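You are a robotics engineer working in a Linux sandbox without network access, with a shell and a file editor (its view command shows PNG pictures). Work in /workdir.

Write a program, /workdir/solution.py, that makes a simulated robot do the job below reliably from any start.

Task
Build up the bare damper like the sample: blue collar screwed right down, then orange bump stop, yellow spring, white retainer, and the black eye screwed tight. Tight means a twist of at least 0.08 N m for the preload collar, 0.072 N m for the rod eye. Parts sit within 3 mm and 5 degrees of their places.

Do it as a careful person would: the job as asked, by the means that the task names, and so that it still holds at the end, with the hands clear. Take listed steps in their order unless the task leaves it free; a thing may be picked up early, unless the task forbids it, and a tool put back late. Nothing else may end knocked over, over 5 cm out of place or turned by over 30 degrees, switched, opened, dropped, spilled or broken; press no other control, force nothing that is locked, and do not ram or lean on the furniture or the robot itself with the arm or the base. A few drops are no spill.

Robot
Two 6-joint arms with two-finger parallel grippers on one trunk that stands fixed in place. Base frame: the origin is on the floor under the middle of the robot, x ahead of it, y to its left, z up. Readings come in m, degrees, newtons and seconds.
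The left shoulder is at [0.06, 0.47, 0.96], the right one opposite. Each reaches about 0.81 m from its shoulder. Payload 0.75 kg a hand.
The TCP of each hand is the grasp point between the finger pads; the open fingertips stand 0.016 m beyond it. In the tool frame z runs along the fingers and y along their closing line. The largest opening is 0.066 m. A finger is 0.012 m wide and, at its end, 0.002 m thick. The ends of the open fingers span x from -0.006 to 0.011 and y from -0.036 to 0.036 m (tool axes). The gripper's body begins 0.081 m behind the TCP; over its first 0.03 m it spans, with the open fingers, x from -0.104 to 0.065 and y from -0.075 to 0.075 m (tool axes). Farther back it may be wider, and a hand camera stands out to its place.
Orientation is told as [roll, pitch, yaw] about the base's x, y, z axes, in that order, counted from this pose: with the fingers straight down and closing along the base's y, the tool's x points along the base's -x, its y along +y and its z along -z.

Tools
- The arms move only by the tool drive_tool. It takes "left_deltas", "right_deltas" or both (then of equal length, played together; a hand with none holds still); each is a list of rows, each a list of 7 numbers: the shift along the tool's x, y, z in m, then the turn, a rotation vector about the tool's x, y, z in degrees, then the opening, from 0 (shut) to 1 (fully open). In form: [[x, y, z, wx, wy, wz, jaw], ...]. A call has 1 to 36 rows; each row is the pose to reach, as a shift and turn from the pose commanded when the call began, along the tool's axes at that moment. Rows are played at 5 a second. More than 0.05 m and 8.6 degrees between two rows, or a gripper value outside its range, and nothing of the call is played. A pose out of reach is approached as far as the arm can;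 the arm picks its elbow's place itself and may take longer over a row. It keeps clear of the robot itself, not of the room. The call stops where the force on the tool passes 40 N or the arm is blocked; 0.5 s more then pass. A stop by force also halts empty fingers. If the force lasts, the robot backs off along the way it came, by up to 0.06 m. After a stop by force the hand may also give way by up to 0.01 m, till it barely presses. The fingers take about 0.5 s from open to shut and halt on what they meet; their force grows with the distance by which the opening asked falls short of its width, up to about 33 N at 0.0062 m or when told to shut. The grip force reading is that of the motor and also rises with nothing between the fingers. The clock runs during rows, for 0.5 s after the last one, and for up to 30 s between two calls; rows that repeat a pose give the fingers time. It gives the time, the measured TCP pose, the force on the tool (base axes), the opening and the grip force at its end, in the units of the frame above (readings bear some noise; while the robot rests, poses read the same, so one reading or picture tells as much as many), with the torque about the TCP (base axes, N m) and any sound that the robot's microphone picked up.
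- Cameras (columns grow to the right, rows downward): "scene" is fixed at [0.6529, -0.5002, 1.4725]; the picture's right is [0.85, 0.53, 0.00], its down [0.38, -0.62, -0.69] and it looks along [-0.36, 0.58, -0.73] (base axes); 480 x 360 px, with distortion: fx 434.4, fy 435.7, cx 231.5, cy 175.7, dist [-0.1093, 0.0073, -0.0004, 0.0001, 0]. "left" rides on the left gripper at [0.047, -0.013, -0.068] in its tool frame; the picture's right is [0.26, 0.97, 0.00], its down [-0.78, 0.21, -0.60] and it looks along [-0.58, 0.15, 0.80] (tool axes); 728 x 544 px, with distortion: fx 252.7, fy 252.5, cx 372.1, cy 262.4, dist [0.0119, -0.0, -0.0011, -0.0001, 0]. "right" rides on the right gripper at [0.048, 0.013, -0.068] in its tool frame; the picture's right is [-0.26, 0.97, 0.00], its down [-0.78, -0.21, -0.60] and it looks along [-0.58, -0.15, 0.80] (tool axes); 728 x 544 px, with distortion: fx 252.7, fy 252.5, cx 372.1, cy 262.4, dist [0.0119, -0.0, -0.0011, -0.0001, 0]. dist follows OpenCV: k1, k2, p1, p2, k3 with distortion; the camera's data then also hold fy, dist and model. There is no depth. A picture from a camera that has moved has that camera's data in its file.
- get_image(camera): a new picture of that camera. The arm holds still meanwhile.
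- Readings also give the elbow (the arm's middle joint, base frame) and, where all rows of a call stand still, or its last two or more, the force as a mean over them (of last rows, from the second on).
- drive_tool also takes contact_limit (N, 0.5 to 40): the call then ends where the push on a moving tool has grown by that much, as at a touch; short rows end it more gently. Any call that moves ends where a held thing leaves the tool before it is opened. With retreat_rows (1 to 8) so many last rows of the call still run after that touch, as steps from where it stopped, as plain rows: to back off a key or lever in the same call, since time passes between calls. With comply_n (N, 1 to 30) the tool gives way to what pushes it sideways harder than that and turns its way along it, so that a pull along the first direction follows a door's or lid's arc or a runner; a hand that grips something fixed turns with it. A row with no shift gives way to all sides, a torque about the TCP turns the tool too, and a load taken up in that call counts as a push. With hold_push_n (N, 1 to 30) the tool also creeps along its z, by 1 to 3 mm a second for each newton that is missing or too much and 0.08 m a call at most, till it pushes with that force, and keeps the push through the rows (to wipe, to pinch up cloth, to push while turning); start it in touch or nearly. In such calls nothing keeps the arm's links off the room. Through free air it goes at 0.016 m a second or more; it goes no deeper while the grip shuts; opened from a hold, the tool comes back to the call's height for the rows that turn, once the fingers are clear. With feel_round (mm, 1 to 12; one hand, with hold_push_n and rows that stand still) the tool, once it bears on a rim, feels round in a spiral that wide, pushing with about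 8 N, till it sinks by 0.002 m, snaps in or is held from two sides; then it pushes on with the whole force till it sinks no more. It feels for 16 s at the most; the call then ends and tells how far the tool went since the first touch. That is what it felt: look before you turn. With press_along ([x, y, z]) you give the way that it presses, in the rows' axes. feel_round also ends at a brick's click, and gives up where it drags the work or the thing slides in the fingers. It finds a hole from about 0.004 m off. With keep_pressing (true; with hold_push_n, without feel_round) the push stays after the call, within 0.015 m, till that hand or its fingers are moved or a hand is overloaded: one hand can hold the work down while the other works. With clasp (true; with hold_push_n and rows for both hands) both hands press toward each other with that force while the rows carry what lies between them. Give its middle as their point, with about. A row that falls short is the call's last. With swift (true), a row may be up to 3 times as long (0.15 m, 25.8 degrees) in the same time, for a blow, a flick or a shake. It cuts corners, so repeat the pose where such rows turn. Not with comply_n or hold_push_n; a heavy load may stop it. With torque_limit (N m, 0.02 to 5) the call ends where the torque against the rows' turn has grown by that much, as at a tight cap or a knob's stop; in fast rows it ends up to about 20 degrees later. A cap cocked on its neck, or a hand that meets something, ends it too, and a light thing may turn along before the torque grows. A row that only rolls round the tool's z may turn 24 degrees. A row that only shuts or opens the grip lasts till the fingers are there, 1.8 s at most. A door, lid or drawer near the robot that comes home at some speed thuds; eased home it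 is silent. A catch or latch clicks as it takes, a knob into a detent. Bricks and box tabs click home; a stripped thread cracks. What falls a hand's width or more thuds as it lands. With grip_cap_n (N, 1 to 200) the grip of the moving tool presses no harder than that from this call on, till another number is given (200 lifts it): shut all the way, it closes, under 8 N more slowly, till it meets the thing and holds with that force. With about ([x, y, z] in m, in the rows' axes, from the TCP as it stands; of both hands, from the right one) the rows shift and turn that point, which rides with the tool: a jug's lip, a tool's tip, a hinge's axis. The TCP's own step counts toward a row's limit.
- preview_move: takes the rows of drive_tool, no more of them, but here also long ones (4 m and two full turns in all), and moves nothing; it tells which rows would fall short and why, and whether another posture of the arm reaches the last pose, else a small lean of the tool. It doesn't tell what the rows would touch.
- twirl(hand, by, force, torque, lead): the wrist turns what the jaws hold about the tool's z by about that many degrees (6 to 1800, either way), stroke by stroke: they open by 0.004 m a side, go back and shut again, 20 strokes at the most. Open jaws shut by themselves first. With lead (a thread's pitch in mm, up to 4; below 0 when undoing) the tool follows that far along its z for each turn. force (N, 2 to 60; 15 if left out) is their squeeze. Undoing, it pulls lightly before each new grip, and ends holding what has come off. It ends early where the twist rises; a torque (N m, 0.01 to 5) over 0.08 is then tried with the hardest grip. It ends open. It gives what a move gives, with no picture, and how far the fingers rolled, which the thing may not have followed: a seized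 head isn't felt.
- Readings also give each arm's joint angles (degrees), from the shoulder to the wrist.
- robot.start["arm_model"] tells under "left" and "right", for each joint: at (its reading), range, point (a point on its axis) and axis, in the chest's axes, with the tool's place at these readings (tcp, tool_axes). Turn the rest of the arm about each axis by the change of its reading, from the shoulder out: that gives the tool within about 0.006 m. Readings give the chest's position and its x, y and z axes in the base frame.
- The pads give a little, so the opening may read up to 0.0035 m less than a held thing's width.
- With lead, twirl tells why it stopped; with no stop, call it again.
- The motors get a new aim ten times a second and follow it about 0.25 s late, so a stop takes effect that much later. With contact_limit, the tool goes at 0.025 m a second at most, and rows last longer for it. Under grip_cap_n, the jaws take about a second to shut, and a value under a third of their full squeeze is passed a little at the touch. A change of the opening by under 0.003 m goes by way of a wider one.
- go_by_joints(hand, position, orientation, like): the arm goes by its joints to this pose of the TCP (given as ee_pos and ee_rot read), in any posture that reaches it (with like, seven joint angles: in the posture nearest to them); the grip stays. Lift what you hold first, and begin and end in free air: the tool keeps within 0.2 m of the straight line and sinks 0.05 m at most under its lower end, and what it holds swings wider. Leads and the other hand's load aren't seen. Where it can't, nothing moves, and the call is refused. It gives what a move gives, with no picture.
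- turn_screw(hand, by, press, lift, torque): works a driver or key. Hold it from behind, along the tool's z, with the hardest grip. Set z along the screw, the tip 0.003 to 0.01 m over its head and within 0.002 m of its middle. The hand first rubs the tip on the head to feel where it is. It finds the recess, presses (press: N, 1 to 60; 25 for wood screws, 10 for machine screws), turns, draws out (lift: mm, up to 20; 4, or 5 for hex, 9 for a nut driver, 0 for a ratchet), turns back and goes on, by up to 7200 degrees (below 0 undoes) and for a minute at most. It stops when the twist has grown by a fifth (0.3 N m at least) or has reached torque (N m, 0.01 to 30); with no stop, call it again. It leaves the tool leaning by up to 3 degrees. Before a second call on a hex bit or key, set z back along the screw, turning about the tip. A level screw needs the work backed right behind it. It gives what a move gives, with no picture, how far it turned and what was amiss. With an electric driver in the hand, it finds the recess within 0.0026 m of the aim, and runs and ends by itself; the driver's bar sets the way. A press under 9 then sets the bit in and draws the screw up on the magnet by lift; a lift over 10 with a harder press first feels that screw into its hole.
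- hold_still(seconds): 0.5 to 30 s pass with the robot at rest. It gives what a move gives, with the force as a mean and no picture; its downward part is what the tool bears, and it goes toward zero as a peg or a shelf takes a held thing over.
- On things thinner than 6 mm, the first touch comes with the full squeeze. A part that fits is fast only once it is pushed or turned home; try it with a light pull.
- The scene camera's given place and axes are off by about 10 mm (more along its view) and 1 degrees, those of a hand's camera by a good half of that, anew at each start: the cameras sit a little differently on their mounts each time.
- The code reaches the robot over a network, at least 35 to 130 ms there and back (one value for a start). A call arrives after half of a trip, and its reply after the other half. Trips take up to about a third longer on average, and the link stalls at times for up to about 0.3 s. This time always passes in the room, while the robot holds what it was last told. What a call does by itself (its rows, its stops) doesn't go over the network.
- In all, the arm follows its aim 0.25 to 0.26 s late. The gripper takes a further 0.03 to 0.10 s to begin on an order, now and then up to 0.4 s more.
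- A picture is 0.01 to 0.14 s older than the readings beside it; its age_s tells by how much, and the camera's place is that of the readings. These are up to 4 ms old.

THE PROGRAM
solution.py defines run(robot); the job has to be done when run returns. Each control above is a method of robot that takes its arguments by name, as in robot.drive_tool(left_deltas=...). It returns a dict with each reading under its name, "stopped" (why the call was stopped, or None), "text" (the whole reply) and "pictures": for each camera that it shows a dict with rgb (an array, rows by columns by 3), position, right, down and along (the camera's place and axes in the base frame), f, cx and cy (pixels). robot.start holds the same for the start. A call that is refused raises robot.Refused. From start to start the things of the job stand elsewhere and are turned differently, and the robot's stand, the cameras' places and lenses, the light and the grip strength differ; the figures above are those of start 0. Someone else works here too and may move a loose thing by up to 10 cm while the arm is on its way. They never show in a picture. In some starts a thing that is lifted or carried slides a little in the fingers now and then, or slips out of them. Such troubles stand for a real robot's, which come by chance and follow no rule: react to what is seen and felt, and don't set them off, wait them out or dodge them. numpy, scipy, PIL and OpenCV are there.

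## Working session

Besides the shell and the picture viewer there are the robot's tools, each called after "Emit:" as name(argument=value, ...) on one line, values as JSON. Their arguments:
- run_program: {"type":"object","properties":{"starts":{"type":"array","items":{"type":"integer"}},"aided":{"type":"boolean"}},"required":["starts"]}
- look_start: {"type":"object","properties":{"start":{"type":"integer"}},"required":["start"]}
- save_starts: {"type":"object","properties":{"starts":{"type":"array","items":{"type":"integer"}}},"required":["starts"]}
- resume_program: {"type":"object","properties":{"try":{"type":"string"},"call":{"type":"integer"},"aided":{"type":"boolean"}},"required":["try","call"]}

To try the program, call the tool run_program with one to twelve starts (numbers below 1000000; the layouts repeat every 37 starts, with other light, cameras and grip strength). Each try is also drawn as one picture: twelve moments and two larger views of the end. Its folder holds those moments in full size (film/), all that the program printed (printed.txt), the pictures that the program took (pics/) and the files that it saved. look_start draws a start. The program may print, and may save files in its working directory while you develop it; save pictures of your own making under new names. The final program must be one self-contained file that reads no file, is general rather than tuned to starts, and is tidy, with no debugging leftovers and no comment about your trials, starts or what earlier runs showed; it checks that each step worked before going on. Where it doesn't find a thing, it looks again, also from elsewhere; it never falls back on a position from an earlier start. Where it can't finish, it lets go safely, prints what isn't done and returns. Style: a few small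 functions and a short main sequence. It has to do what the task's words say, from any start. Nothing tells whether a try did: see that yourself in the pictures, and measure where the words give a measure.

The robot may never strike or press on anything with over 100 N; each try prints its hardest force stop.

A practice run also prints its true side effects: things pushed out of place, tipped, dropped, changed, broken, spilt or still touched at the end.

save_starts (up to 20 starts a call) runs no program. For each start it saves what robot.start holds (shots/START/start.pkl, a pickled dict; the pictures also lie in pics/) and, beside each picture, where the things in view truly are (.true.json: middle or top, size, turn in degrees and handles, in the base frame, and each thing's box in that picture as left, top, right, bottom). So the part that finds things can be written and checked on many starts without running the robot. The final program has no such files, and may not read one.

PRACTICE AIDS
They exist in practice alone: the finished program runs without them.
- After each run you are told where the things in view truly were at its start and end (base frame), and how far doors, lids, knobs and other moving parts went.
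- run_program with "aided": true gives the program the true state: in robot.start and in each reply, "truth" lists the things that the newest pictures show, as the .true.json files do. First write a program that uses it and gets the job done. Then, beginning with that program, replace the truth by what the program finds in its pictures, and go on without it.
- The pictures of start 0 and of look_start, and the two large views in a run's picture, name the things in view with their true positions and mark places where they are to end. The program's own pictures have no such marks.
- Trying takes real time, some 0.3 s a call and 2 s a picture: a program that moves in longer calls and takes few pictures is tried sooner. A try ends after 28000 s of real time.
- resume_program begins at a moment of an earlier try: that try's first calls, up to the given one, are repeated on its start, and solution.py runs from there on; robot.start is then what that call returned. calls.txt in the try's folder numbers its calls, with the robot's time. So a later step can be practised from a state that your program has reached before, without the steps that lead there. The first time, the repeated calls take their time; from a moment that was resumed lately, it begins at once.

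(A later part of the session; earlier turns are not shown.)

View /workdir/runs/039_start211/film.png

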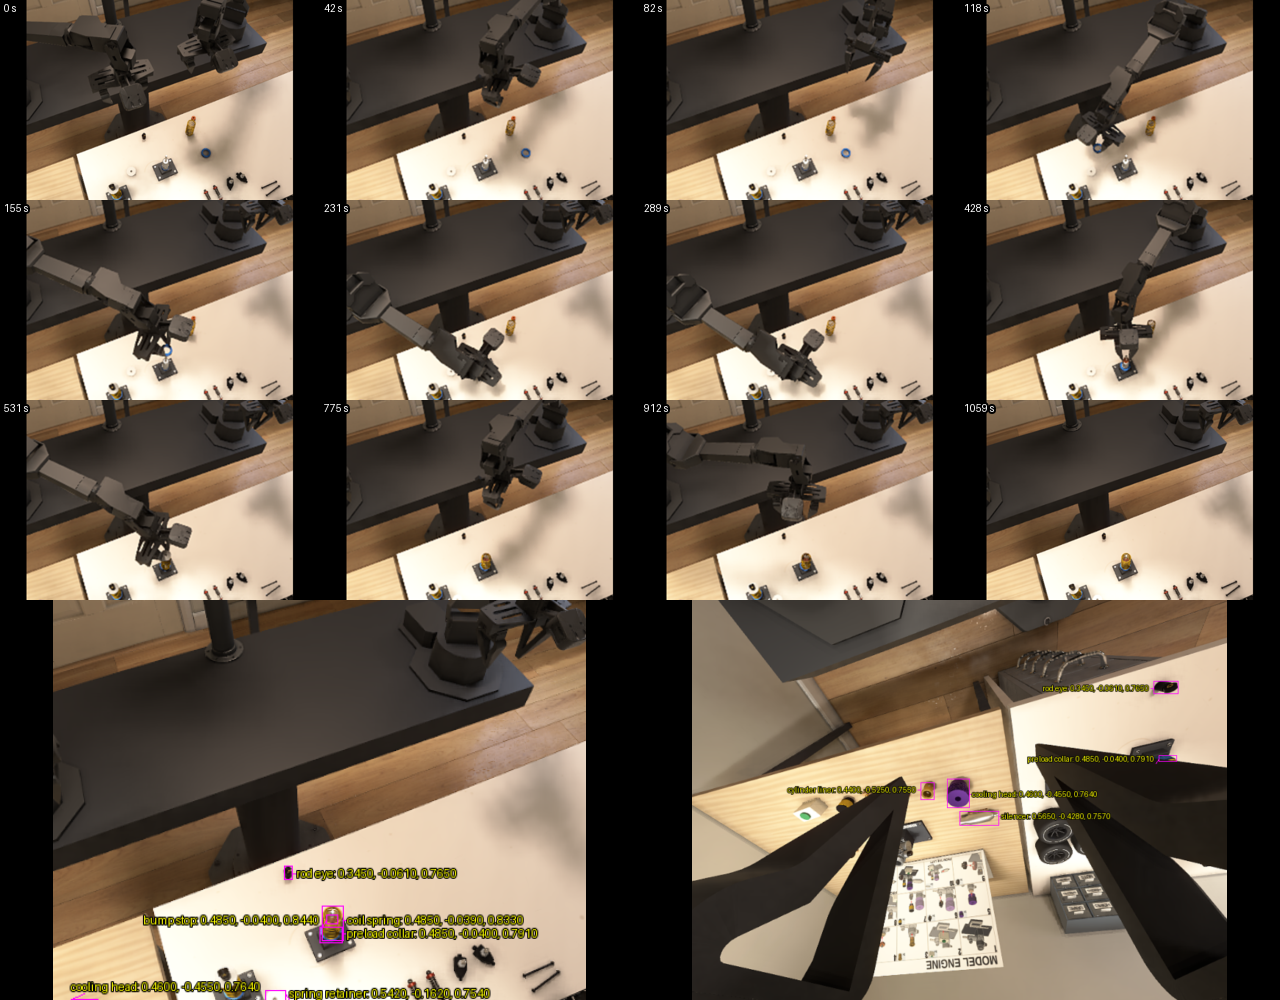

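```bash
cd /workdir && ls runs/039_start211 runs/039_start211/pics | head -30; cat runs/039_start211/printed.txt; wc -l src/*.py
```

```text
runs/039_start211:
calls.txt
film
film.png
pics
printed.txt
solution.py

runs/039_start211/pics:
000_left.json
000_left.png
000_right.json
000_right.png
000_scene.json
000_scene.png
003_right.json
003_right.png
006_right.json
006_right.png
008_right.json
008_right.png
011_right.json
011_right.png
013_right.json
013_right.png
016_right.json
016_right.png
018_right.json
018_right.png
021_right.json
The white retainer: it slipped out of the fingers.
The white retainer: no hand can bring it to the damper.
The white retainer: no hand can bring it to the damper.
The white retainer: no hand can bring it to the damper.
The white retainer: no hand can bring it to the damper.
The white retainer: no hand can bring it to the damper.
Stopped: the white retainer could not be put on. Not done: white retainer, black rod eye.
   60 src/10_geometry.py
  203 src/20_arm.py
  163 src/30_view.py
  165 src/40_calibration.py
  224 src/50_parts.py
   84 src/60_plan.py
  233 src/70_hold.py
  270 src/80_job.py
 1402 total
```

```bash
cd /workdir && cat src/10_geometry.py src/20_arm.py
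```

```text
"""Builds up the bare damper: collar, bump stop, spring, retainer and rod eye."""
import itertools
from contextlib import suppress

import cv2
import numpy as np
from scipy import ndimage
from scipy.optimize import least_squares, minimize
from scipy.spatial.transform import Rotation

TABLE = 0.75
OPENING = 0.066
UP = np.array([0.0, 0.0, 1.0])
deg = np.radians


class Failed(Exception):
    """A step that could not be done."""


# ---------------------------------------------------------------- geometry

def turn(vector):
    return Rotation.from_rotvec(vector).as_matrix()


def pose(position=(0, 0, 0), rotation=np.eye(3)):
    T = np.tile(np.eye(4), np.shape(rotation)[:-2] + (1, 1))
    T[..., :3, :3], T[..., :3, 3] = rotation, position
    return T


def step(six):
    """The pose for a shift and a rotation vector."""
    return pose(six[:3], turn(six[3:]))


def gap(A, B):
    """Shift and rotation vector that lead from pose B to pose A."""
    return np.r_[A[:3, 3] - B[:3, 3], Rotation.from_matrix(A[:3, :3] @ B[:3, :3].T).as_rotvec()]


def carry(T, points):
    return np.asarray(points) @ T[:3, :3].T + T[:3, 3]


def attitude(roll, pitch, yaw):
    """Tool axes for angles in degrees, counted as the robot counts them."""
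    return Rotation.from_euler("xyz", [roll, pitch, yaw], degrees=True).as_matrix() * [-1, 1, -1]


def yaw_of(T):
    return np.arctan2(-T[0, 1], T[1, 1])


def unit(v):
    return v / np.linalg.norm(v, axis=-1, keepdims=True)


inv, norm = np.linalg.inv, np.linalg.norm


# ---------------------------------------------------------------- arms

JOINTS = [0, 1, 3, 4, 5, 6]
SLACK = deg([0.13, 0.8, 0.4, 0.17, 0.2, 0.2])   # about how far a joint's aim must lead before it moves
SAG, DRAG = deg([-3.9, 2.6])                    # the shoulder's sag and further slack for each metre of reach
NUDGE = deg([0.03, 0.1, 0.08])                  # least change of aim for a joint that sticks


class Arm:
    """One arm: kinematics, the errors found in its readings, and friction-aware motion."""

    def __init__(self, robot, name):
        self.robot, self.name, self.side = robot, name, 1 if name == "left" else -1
        start = robot.start
        model = start["arm_model"][name]
        chest = pose(start["chest position"], np.array(start["chest axes"]).T)
        self.zero, self.limits = deg(model["at"])[JOINTS], deg(model["range"])[JOINTS]
        self.points = carry(chest, model["point"])[JOINTS]
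        self.axes = unit(np.array(model["axis"])[JOINTS] @ chest[:3, :3].T)
        self.home = chest @ pose(model["tcp"], Rotation.from_matrix(np.array(model["tool_axes"]).T).as_matrix())
        self.upper, self.fore = norm(self.points[[2, 4]] - self.points[[1, 2]], axis=1)
        self.errors = np.zeros(12)              # six joint offsets, then the camera's seat
        self.friction = np.ones(6)              # each joint's slack as a multiple of the usual one
        self.lead = np.zeros(6)                 # where in its slack the aim lies, from -1 to 1
        self.outline = None
        self.read(start)
        self.aim, self.jaw = self.q.copy(), min(self.width, OPENING)

    def links(self, q):
        T = np.eye(4)
        for i in range(6):
            R = turn(np.multiply.outer(q[..., i] - self.zero[i], self.axes[i]))
            T = T @ pose(self.points[i] - R @ self.points[i], R)
            yield T

    def fk(self, q):
        return list(self.links(q))[-1] @ self.home

    def jacobian(self, q):
        links = np.array(list(self.links(q)))
        axes = np.einsum("nij,nj->ni", links[:, :3, :3], self.axes)
        points = np.einsum("nij,nj->ni", links[:, :3, :3], self.points) + links[:, :3, 3]
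        T = links[-1] @ self.home
        return T, np.c_[np.cross(axes, T[:3, 3] - points), axes].T

    def ik(self, T, seed):
        """The joint readings at which the tool truly has pose T."""
        q = seed + self.errors[:6]
        for _ in range(40):
            now, J = self.jacobian(q)
            error = gap(T, now)
            if abs(error).max() < 1e-5:
                break
            change = np.linalg.solve(J.T @ J + 1e-6 * np.eye(6), J.T @ error)
            q = q + change * min(1, 0.3 / abs(change).max())
            q[2] = max(q[2], deg(18))
        return q - self.errors[:6]

    def wrist(self, T):
        """The wrist's offset from the shoulder at a tool pose."""
        return T[:3, 3] - T[:3, 2] * norm(self.home[:3, 3] - self.points[4]) - self.points[1]

    def heading(self, place):
        return np.arctan2(*(place - self.points[1])[1::-1])

    def overreach(self, T):
        """By how much a tool pose lies too far out, for a bent elbow and a shoulder short of its stop."""
        slope = np.arccos((self.points[2, 2] - self.points[1, 2]) / self.upper)
        lowest = slope + self.limits[1, 1] + self.errors[1] - self.zero[1] - deg(2.5)
        out, up = self.upper * np.array([np.sin(lowest), np.cos(lowest)])
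        wrist = self.wrist(T)
        beyond = norm(wrist[:2]) - out - np.sqrt(max(0, self.fore ** 2 - min(0, wrist[2] - up) ** 2))
        return max(beyond, norm(wrist) - 0.985 * (self.upper + self.fore))

    def bent(self, T):
        """True if the wrist is well bent, and not backward, at a tool pose; a straight one would spin."""
        wrist = self.wrist(T)
        along = (wrist @ wrist + self.upper ** 2 - self.fore ** 2) / (2 * norm(wrist))
        upward = unit(UP - wrist * wrist[2] / (wrist @ wrist))
        elbow = along * unit(wrist) + np.sqrt(max(0, self.upper ** 2 - along ** 2)) * upward
        forearm = unit(wrist - elbow)
        return forearm @ T[:3, 2] < np.cos(deg(17)) and np.cross(np.cross(UP, wrist), forearm) @ T[:3, 2] > 0

    def drawn_in(self, T):
        """The pose, drawn toward the shoulder as far as needed to reach it."""
        for _ in range(3):
            T = pose(-max(0, self.overreach(T)) * unit(self.wrist(T) * [1, 1, 0])) @ T
        return T

    def read(self, reply):
        """Takes in a reply; the tool's position sharpens the rounded joint angles."""
        q = deg(reply[self.name + "_joint angles"])[JOINTS]
        T, J = self.jacobian(q)
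        self.q = q + np.linalg.pinv(J[:3]) @ (reply[self.name + "_ee_pos"] - T[:3, 3])
        self.width, self.reply = reply[self.name + "_grip_width"], reply

    @property
    def tool(self):
        return self.fk(self.q + self.errors[:6])

    def slack(self, q):
        """The middle and half the width of the range of aims at which the joints stay at these readings."""
        reach = np.eye(6)[1] * (norm(self.wrist(self.fk(q))[:2]) - 0.3)
        return q + SAG * reach, self.friction * (SLACK + DRAG * reach)

    def aim_for(self, q):
        middle, half = self.slack(q)
        return middle + self.lead * half

    def learn(self, moved):
        """Corrects the aim, which drifts from row to row, and the friction by where a free move has ended."""
        middle, half = self.slack(self.q)
        slid = (abs(self.lead) > 0.99) & (self.lead * moved > deg(0.08))
        lead = np.where(slid, self.lead, np.clip((self.aim - middle) / half, -1, 1))
        miss = self.aim - middle - lead * half
        self.aim -= 0.5 * miss
        self.friction = np.clip(self.friction * (1 + 0.07 * lead * miss / half), 0.5, 2)

    def play(self, aims, jaw=None, free=True, **options):
        """Plays joint aims as the rows of one call; `free` tells that the hand touches nothing."""
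        self.jaw = self.jaw if jaw is None else float(np.clip(jaw, 0, OPENING))
        steps = inv(self.fk(self.aim)) @ self.fk(np.array(aims))
        turns = Rotation.from_matrix(steps[:, :3, :3]).as_rotvec(degrees=True)
        rows = np.c_[steps[:, :3, 3], turns, np.full(len(aims), self.jaw / OPENING)]
        before = self.q
        try:
            self.read(self.robot.drive_tool(**{self.name + "_deltas": rows.tolist()}, **options))
        except self.robot.Refused as refusal:
            raise Failed(f"a move was refused ({refusal})") from refusal
        self.aim = aims[-1].copy()
        if self.reply["stopped"]:
            self.aim = self.q.copy()
            if "left the tool" in self.reply["stopped"]:
                raise Failed("it slipped out of the fingers")
            if "torque_limit" not in options:
                raise Failed("the hand met something")
        elif "out of reach" in self.reply["text"]:
            self.aim = self.aim_for(self.q)
        elif free:
            self.learn(self.q - before)

    def drive(self, aims, **options):
        """Goes through joint aims, in rows and calls that are short enough; True if a torque stopped it."""
        rows = []
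        for last, aim in itertools.pairwise([self.aim, *aims]):
            size = gap(self.fk(aim), self.fk(last))
            count = int(max(norm(size[:3]) / 0.045, norm(size[3:]) / deg(8), abs(aim - last).max() / deg(16))) + 1
            rows += list(np.linspace(last, aim, count + 1)[1:])
        for i in range(0, len(rows), 36):
            self.play(rows[i:i + 36], **options)
            if self.reply["stopped"]:
                return True
        return False

    def follow(self, poses, rest=0, **options):
        """Leads the tool through true poses, each joint's aim ahead by its friction."""
        q, aims = self.q, []
        for T in poses:
            previous, q = q, self.ik(T, q)
            self.lead = np.clip(self.lead + 4 * (q - previous) / SLACK, -1, 1)
            aims.append(self.aim_for(q))
        return self.drive(aims + aims[-1:] * rest, **options)

    def move(self, T, pace=0.03, **options):
        """Goes straight to a true pose, by at most `pace` metres a row, easing in and out."""
        start = self.tool
        spin = self.twist(T) - self.twist(start)
        way = gap(pose(T[:3, 3], turn(-spin * UP) @ T[:3, :3]), start)
        count = int(1.5 * max(norm(way[:3]) / pace, np.hypot(spin, norm(way[3:])) / deg(8))) + 1
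        poses = [pose(start[:3, 3] + s * way[:3], turn(s * spin * UP) @ turn(s * way[3:]) @ start[:3, :3])
                 for s in (1 - np.cos(np.linspace(0, np.pi, count + 1)[1:])) / 2]
        self.follow([self.drawn_in(T) for T in poses[:-1]] + poses[-1:], **options)

    def twist(self, T):
        """The tool's yaw, counted so that the wrist need not pass its stop between two such values."""
        heading = self.heading(T[:3, 3])
        return heading + (yaw_of(T) - heading + np.pi) % (2 * np.pi) - np.pi

    def settle(self, place, point=(0, 0, 0), within=(0.0007, 0.001), tries=10, free=True):
        """Brings a point of the tool to a place, sideways and in height, by the three big joints."""
        for _ in range(tries):
            T, J = self.jacobian(self.q + self.errors[:6])
            error = place - carry(T, point)
            if norm(error[:2]) < within[0] and abs(error[2]) < within[1]:
                return True
            J = J[:3, :3] + np.cross(J[3:, :3].T, T[:3, :3] @ point).T
            change = np.zeros(6)
            for joints in ([0, 2], [0, 1, 2]):
                change[joints] = np.linalg.lstsq((J.T * [1, 1, within[0] / within[1] * 0.5])[joints].T,
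                                                 error * [1, 1, within[0] / within[1] * 0.5])[0]
                if abs(error - J @ change[:3])[2] < 0.8 * within[1]:
                    break
            needed = norm(J[:2] * change[:3], axis=0) / within[0] + abs(J[2] * change[:3]) / within[1] > 0.35
            way, aim = np.sign(change[:3]) * needed, self.aim.copy()
            self.lead[:3] = np.where(needed, way, self.lead[:3])
            aim[:3] += way * np.maximum(way * (self.aim_for(self.q + change) - aim)[:3], NUDGE)
            self.drive([aim] * 3, free=free)
        return False

    def grip(self, jaw):
        self.drive([self.aim] * 2, jaw=jaw, free=False)
```

```bash
cd /workdir && cat src/60_plan.py src/80_job.py
```

```text
# ---------------------------------------------------------------- choosing grasps

LEANS = (25, 15, 35, 45, 5)                     # degrees by which the fingers point away from the camera's side
PAD = 0.003                                     # the middle of the pads along the tool's x
TRUNK = np.array([0.14, np.inf, 0.84])          # the robot's body lies behind and under this corner


def grasp(part, lean):
    """The tool's pose in the frame of the part that it holds."""
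    axes = attitude(0, -lean, 0)
    height = part.tips + part.hold * np.cos(deg(lean)) + 0.005 * np.sin(deg(lean))
    return pose(height * UP - axes @ [PAD, 0, 0.016 - part.hold], axes)


def spot(place, yaw, rise=0):
    """An upright frame at a place, or some way over it."""
    return pose(np.asarray(place) + rise * UP, turn(yaw * UP))


def lattice(xs, ys, zs):
    return np.array(list(itertools.product(xs, ys, zs))) / 1000


HAND = np.vstack([lattice((-20, 8, 35), range(-75, 76, 15), (-78, -100)),
                  lattice((45, 58, 70), (-30, -10, 10, 30), (-62, -90)),
                  lattice((-104, -80, -55), (-22, 0, 22), (-100, -135)),
                  lattice((-35, 0, 35), (-40, 0, 40), range(-120, -241, -30))])


def hand_points(opening):
    """Points on the hand, in the tool's frame."""
    finger = np.vstack([lattice(np.linspace(-3 - 25 * s, 9 + 22 * s, 3), (0, 2 + 22 * s), [16 - 70 * s])
                        for s in np.linspace(0, 1, 8)]) + [0, opening / 2, 0]
    return np.vstack([finger, finger * [1, -1, 1], HAND])


def clearance(arm, T, points, posts):
    """The least room between the hand and forearm and the robot or upright posts (rows of x, y, radius, top)."""
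    forearm = arm.points[1] + np.outer(np.linspace(0.7, 1, 7), arm.wrist(T)) - 0.035 * UP
    points = np.r_[carry(T, points), forearm]
    posts = posts[norm(posts[:, :2] - T[:2, 3], axis=1) < 0.3]
    aside = norm(points[:, None, :2] - posts[:, :2], axis=2) - posts[:, 2]
    from_trunk = norm(np.maximum(points - TRUNK, 0), axis=1).min() - 0.035
    return np.maximum(aside, points[:, 2:] - TABLE - posts[:, 3]).min(initial=from_trunk)


def crowding(room):
    return np.inf if room < 0.002 else 3 * max(0, 1 - room / 0.014)


def best_pick(arm, part, place, lean, posts, misses=()):
    """The cost and yaw of the best way to stand the hand round a part on the table, shunning ways that missed."""
    best, hold, points = (np.inf, 0), grasp(part, lean), hand_points(2 * part.radius + 0.018)
    for swing in sorted(range(-120, 121, 15), key=abs):
        yaw, cost = arm.heading(place) + deg(swing), abs(swing) / 90
        cost += sum(by is arm and norm(at - place) < 0.015 and abs(way - yaw) < deg(40) for by, at, way in misses)
        poses = [spot(place, yaw, rise) @ hold for rise in (0, 0.03, 0.07, 0.11, 0.15)]
        if cost < best[0] and max(map(arm.overreach, poses[:2])) < 0 and all(map(arm.bent, poses)):
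            cost += crowding(min(clearance(arm, arm.drawn_in(T), points, posts) for T in poses))
            best = min(best, (cost, yaw))
    return best


def mount_yaws(arm, part, foot, lean, posts):
    """The widest run of yaws at which the hand can lead a part from over the rod down to its seat."""
    hold, points, runs = grasp(part, lean), hand_points(2 * part.radius + 0.02), [[]]
    if part is COLLAR and lean < LEANS[0]:
        return []                               # the rod would meet the gripper's body
    span = 110 if part is HEAD else 75
    for yaw in arm.heading(foot) + deg(np.arange(-span, span + 1, 5)):
        low, high = (spot(foot, yaw, rise) @ hold for rise in (part.seat, ROD[2] + 0.015))
        if max(map(arm.overreach, (low, high))) < 0 and arm.bent(low) and clearance(arm, low, points, posts) > 0.012:
            runs[-1].append(yaw)
        else:
            runs.append([])
    return max(runs, key=len)


def mount_cost(part, yaws):
    if len(yaws) < (13 if part in (COLLAR, EYE) else 3):
        return np.inf
    return max(0, 2.5 - yaws[-1] + yaws[0]) * (1.5 if part in (COLLAR, EYE) else 0.5)


# ---------------------------------------------------------------- the job

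SURVEY = [((0.30, 0.20, 1.02), (0, -15, -20)), ((0.28, 0.10, 1.00), (0, -20, 5)), ((0.36, 0.06, 0.97), (0, -10, 45)),
          ((0.34, 0.00, 0.98), (0, -5, -55)), ((0.42, 0.10, 0.97), (15, 10, -45)), ((0.45, 0.12, 0.98), (0, -15, -100)),
          ((0.50, 0.20, 0.98), (0, -20, -140)), ((0.32, 0.22, 0.96), (0, -35, -55))]      # for the left arm
VARIED = [((0, 0, 0), 0), ((-0.03, 0.03, 0), 15), ((0.02, -0.03, 0), -15)]              # shifts and turns of those
CLEAR = 0.175                                   # height over the table at which things may pass anywhere
ATTEMPTS = 6
ON_TABLE = [0.01, 0.01, 0.001, 1e-4, 1e-4, 1e-4]


def mirrored(arm, position, angles):
    return pose(np.multiply(position, [1, arm.side, 1]), attitude(*np.multiply(angles, [arm.side, 1, arm.side])))


class Bench:
    """What is known of the arms and of the things on the table."""

    def __init__(self, robot):
        self.arms = [Arm(robot, "right"), Arm(robot, "left")]
        self.places, self.clutter, self.bare = {}, np.zeros((0, 4)), []
        self.mounted, self.brought, self.misses, self.tours = [], None, [], 0

    def park(self, arm):
        home = mirrored(arm, (0.25, 0.38, 1.05), (0, 0, 0))
        if norm(gap(home, arm.tool)[:3]) > 0.05:
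            arm.move(home, pace=0.045)

    def use(self, arm):
        self.park(self.arms[arm is self.arms[0]])

    def look_round(self):
        """Pictures of the table from both hands, each time from somewhat other places."""
        shift, spin = VARIED[self.tours % len(VARIED)]
        self.tours, views = self.tours + 1, []
        for arm in self.arms:
            self.use(arm)
            for position, angles in SURVEY:
                station = mirrored(arm, np.add(position, shift), np.add(angles, (0, 0, spin)))
                arm.move(arm.drawn_in(station), pace=0.045, jaw=OPENING, rest=4)
                views.append(View(arm))
        return views

    def survey(self):
        """Finds the errors of the arms, the two stands and the parts."""
        for _ in VARIED:
            with suppress(Failed):
                views = self.look_round()
                self.calibration = Calibration(self.arms, views)
                self.calibration.place_stands(*find_stands(views, GRID, top_view(views, GRID, 0.006)))
                return self.take_stock(views)
        raise Failed("the damper and the sample were not both found")

    def take_stock(self, views):
        """Finds the parts that are still loose, what else stands in the hands' way, and where the table is bare."""
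        top, self.places = top_view(views, GRID, 0.009), {}
        for part in PARTS[len(self.mounted):]:
            for score, place in rank_places(part, views, top, self.calibration.stands)[:1]:
                print('  stock', part.name, round(score, 2), TRUTH(part, place))  # dev
                if score > 0.42:
                    self.places[part] = place[:3, 3]
        cells = GRID[::8, ::8][(cv2.blur(top[..., 0], (5, 5)) < 0.5)[::8, ::8] & (top[::8, ::8, 0] > 0)]
        for x, y, radius, _ in self.posts(clutter=False):
            cells = cells[norm(cells - (x, y), axis=1) > radius + 0.008]
        self.clutter = np.c_[cells, np.tile([0.006, 0.055], (len(cells), 1))]
        bare = cv2.blur(likeness(RETAINER, top), (70, 70), borderType=cv2.BORDER_CONSTANT) > 0.93
        self.bare = GRID[::40, ::40][bare[::40, ::40]]

    @property
    def foot(self):
        """The middle of the damper's stand, on the table."""
        return self.calibration.stand(0)[:3, 3]

    def posts(self, without=None, damper=True, clutter=True):
        """What stands on the table, as rows of x, y, radius and top."""
        rows = [(*place[:2], part.radius + 0.001, part.height) for part, place in self.places.items()
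                if part is not without]
        for k in range(not damper, 2):
            shapes = [(0.044, 0.008), (BLOCK[0], BLOCK[2]), (CAP[0], BODY[2]), (ROD[0], ROD[2])]
            shapes += [(radius, top) for radius, _, top in self.calibration.covers[k]]
            rows += [(*self.calibration.stands[k, :2], *shape) for shape in shapes]
        return np.vstack([rows] + [self.clutter] * clutter)

    def plan(self, part, place):
        """The cheapest way to bring a part from a place to the damper: its cost, the hold, the yaw at the table."""
        best = np.inf, None, None
        for arm, lean in itertools.product(self.arms, LEANS):
            yaws = mount_yaws(arm, part, self.foot, lean, self.posts(part, damper=False))
            cost, yaw = mount_cost(part, yaws) + abs(lean - LEANS[0]) / 12, None
            if cost < best[0] and place is not None:
                extra, yaw = best_pick(arm, part, place, lean, self.posts(part), self.misses)
                cost += extra
            if cost < best[0]:
                best = cost, Hold(self.calibration, arm, part, lean, yaws), yaw
        return best

    def set_out(self, part):
        """If a part stands awkwardly for the hand that is to mount it, first sets it down in the open."""
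        place, posts = self.places[part], self.posts(part)
        direct = self.plan(part, place)[0]
        if direct < 2:
            return
        picks = [(*best_pick(arm, part, place, lean, posts, self.misses), arm, lean)
                 for arm in self.arms for lean in LEANS]
        cost, yaw, arm, lean = min(picks, key=lambda pick: pick[0] + abs(pick[3] - LEANS[0]) / 40)
        spots = [np.r_[xy, TABLE] for xy in self.bare if (norm(posts[:, :2] - xy, axis=1) - posts[:, 2]).min() > 0.04]
        for free in sorted(spots, key=lambda free: norm(free - self.foot * [0.7, 1, 1]))[:25]:
            extra, free_yaw = best_pick(arm, part, free, lean, posts)
            if extra < 1 and cost + extra + 1 + self.plan(part, free)[0] < min(direct, cost + 5):
                print(part.name, 'set out', round(direct, 2), round(cost, 2), arm.name, lean, free)  # dev
                held = Hold(self.calibration, arm, part, lean)
                self.bring(held, yaw, lambda: self.put_down(held, spot(free, free_yaw)))
                self.withdraw(arm)
                self.places[part] = free
                return

    def travel(self, arm, T, below=0.02, **options):
        """Goes to a pose over all things; `below` is how far the load hangs under the TCP."""
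        height = TABLE + CLEAR + below
        for end in (arm.tool, T):
            arm.move(arm.drawn_in(pose(max(0, height - end[2, 3]) * UP) @ end), **options)
        arm.move(T, rest=3, **options)

    def withdraw(self, arm):
        """Opens the fingers and lifts the hand straight up."""
        for _ in range(3):
            with suppress(Failed):
                if arm.jaw == 0:
                    arm.grip(arm.width + 0.016)
                rise = TABLE + CLEAR + 0.02 - arm.tool[2, 3]
                if rise > 0.01:
                    arm.move(arm.drawn_in(pose(rise * UP) @ arm.tool), pace=0.015, free=False)
                return

    def pick(self, held, yaw):
        """Goes down on a part, looking at it on the way, and grips it. Gives the pose in which it stood."""
        arm, part, hold = held.arm, held.part, inv(held.seat)
        place, views = pose(self.places[part]), []
        self.use(arm)
        self.travel(arm, arm.drawn_in(spot(place[:3, 3], yaw, 0.05 if part is SPRING else 0.075) @ hold), jaw=OPENING)
        for rise, within, least in ((0.028, 0.012, 0.4), (0.007, 0.008, 0.3), (0, 0.005, 0.25)):
            views.append(View(arm))
            place = fit_part(part, [(view, view.camera) for view in views], place, ON_TABLE, within)
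            matches = [agreement(part, view, inv(place) @ view.camera) or 0 for view in views]
            print('  place', np.round(matches, 2), TRUTH(part, place))  # dev
            if not (matches[-1] > least and matches[0] > 0.4):
                raise Failed("it is not where it was")
            target = spot(place[:3, 3], yaw, rise) @ hold
            if rise:
                arm.move(target, pace=0.008, rest=2, jaw=2 * part.radius + 0.018)
            arm.settle(target[:3, 3], within=(0.002, 0.004) if rise else (0.0008, 0.001))
        if norm(gap(target, arm.tool)[:3]) > 0.008:
            raise Failed("the hand does not get there")
        arm.grip(0)
        print('  grip', (gap(target, arm.tool) * 1000).round(1), arm.width)  # dev
        held.seat = inv(arm.tool) @ spot(place[:3, 3], yaw)
        held.seat[1, 3] = 0
        held.feel()
        return spot(place[:3, 3], yaw)

    def put_down(self, held, place):
        arm, hold = held.arm, inv(held.seat)
        if norm(held.place[:2, 3] - place[:2, 3]) > 0.015:
            self.travel(arm, arm.drawn_in(pose(0.03 * UP) @ place @ hold), below=hold[2, 3])
        arm.move(pose(0.008 * UP) @ place @ hold, pace=0.008, rest=3)
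        arm.move(pose(-0.001 * UP) @ place @ hold, pace=0.003, rest=3, free=False)
        held.let_go()

    def bring(self, held, yaw, deliver):
        """Picks a part up and delivers it; if that fails while it is still held, it is put back."""
        self.misses.append((held.arm, self.places[held.part], yaw))
        place = self.pick(held, yaw)
        self.misses.clear()
        try:
            held.arm.move(held.arm.drawn_in(pose(0.03 * UP) @ held.arm.tool), pace=0.008, rest=3)
            held.look()
            if held.risen < -0.75 * held.part.hold:
                raise Failed("it slid in the fingers")
            deliver()
        except Failed:
            if held.holds():
                self.put_down(held, place)
            raise

    def thread_on(self, held):
        """Carries a part to the damper and slips it over the rod."""
        self.travel(held.arm, held.at(ROD[2] + 0.02), below=inv(held.seat)[2, 3])
        self.brought = held.part
        if held.part in (COLLAR, SPRING):
            held.sight(held.look())
        held.slip_over({COLLAR: BODY[2], SPRING: STOP.seat + STOP.height}.get(held.part, ROD[2]))

    def come_to(self, held):
        """Brings the open hand round a part that lies on the damper."""
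        self.use(held.arm)
        self.travel(held.arm, held.at(ROD[2] + 0.02), jaw=2 * held.part.radius + 0.02)
        held.arm.move(held.at(held.part.seat + 0.008), pace=0.008, rest=3)

    def tighten_eye(self):
        """Finishes the eye by its flat head, which carries more twist than its shank, with the hands in turn."""
        holds, posts = [], self.posts(damper=False)
        for arm in self.arms:
            yaws, lean = max(((mount_yaws(arm, HEAD, self.foot, lean, posts), lean) for lean in LEANS[:3]),
                             key=lambda way: len(way[0]))
            holds += [Hold(self.calibration, arm, HEAD, lean, yaws)] if len(yaws) > 12 else []
        for held in 2 * sorted(holds, key=lambda held: -len(held.yaws)):
            print('head plan', held.arm.name, held.lean, np.degrees([held.yaws[0], held.yaws[-1]]).round())  # dev
            self.come_to(held)
            held.sight(View(held.arm))
            tight = held.sweep()
            self.withdraw(held.arm)
            if tight:
                return
        raise Failed("it does not get tight")

    def mount(self, part):
        """Puts a part, from the table or from where it lies on the damper, on its seat."""
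        if part in self.places:
            self.set_out(part)
        elif part is not self.brought:
            raise Failed("it was not found")
        cost, held, yaw = self.plan(part, self.places.get(part))
        if held is None:
            raise Failed("no hand can bring it to the damper")
        print(part.name, 'plan', round(cost, 2), held.arm.name, held.lean, yaw and round(np.degrees(yaw)), np.degrees([held.yaws[0], held.yaws[-1]]).round())  # dev
        if part in self.places:
            self.bring(held, yaw, lambda: self.thread_on(held))
            held.work_home(ROD[2])
        else:
            self.come_to(held)
            height = held.seen_height()
            held.regrip(height)
            held.work_home(height)
        self.withdraw(held.arm)
        self.places.pop(part, None)
        if part is EYE:
            self.tighten_eye()
        self.mounted.append(part)
        self.calibration.covers[0].append((part.radius, part.seat, part.seat + part.height))

    def install(self, part):
        """Mounts one part; after a mishap it looks round and starts again."""
        for _ in range(ATTEMPTS):
            try:
                return self.mount(part)
            except Failed as trouble:
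                print(f"The {part.name}: {trouble}.")
                EVENT(part, trouble)  # dev
                for arm in self.arms:
                    self.withdraw(arm)
                self.take_stock(self.look_round())
        raise Failed(f"the {part.name} could not be put on")


def run(robot):
    bench = Bench(robot)
    try:
        bench.survey()
        CHECK('survey', bench)  # dev
        for part in PARTS:
            bench.install(part)
        print("The damper is built up.")
    except (Failed, robot.Refused) as trouble:
        print(f"Stopped: {trouble}. Not done: {', '.join(part.name for part in PARTS[len(bench.mounted):])}.")
    for arm in bench.arms:
        with suppress(Failed, robot.Refused):
            bench.withdraw(arm)
            bench.park(arm)
```

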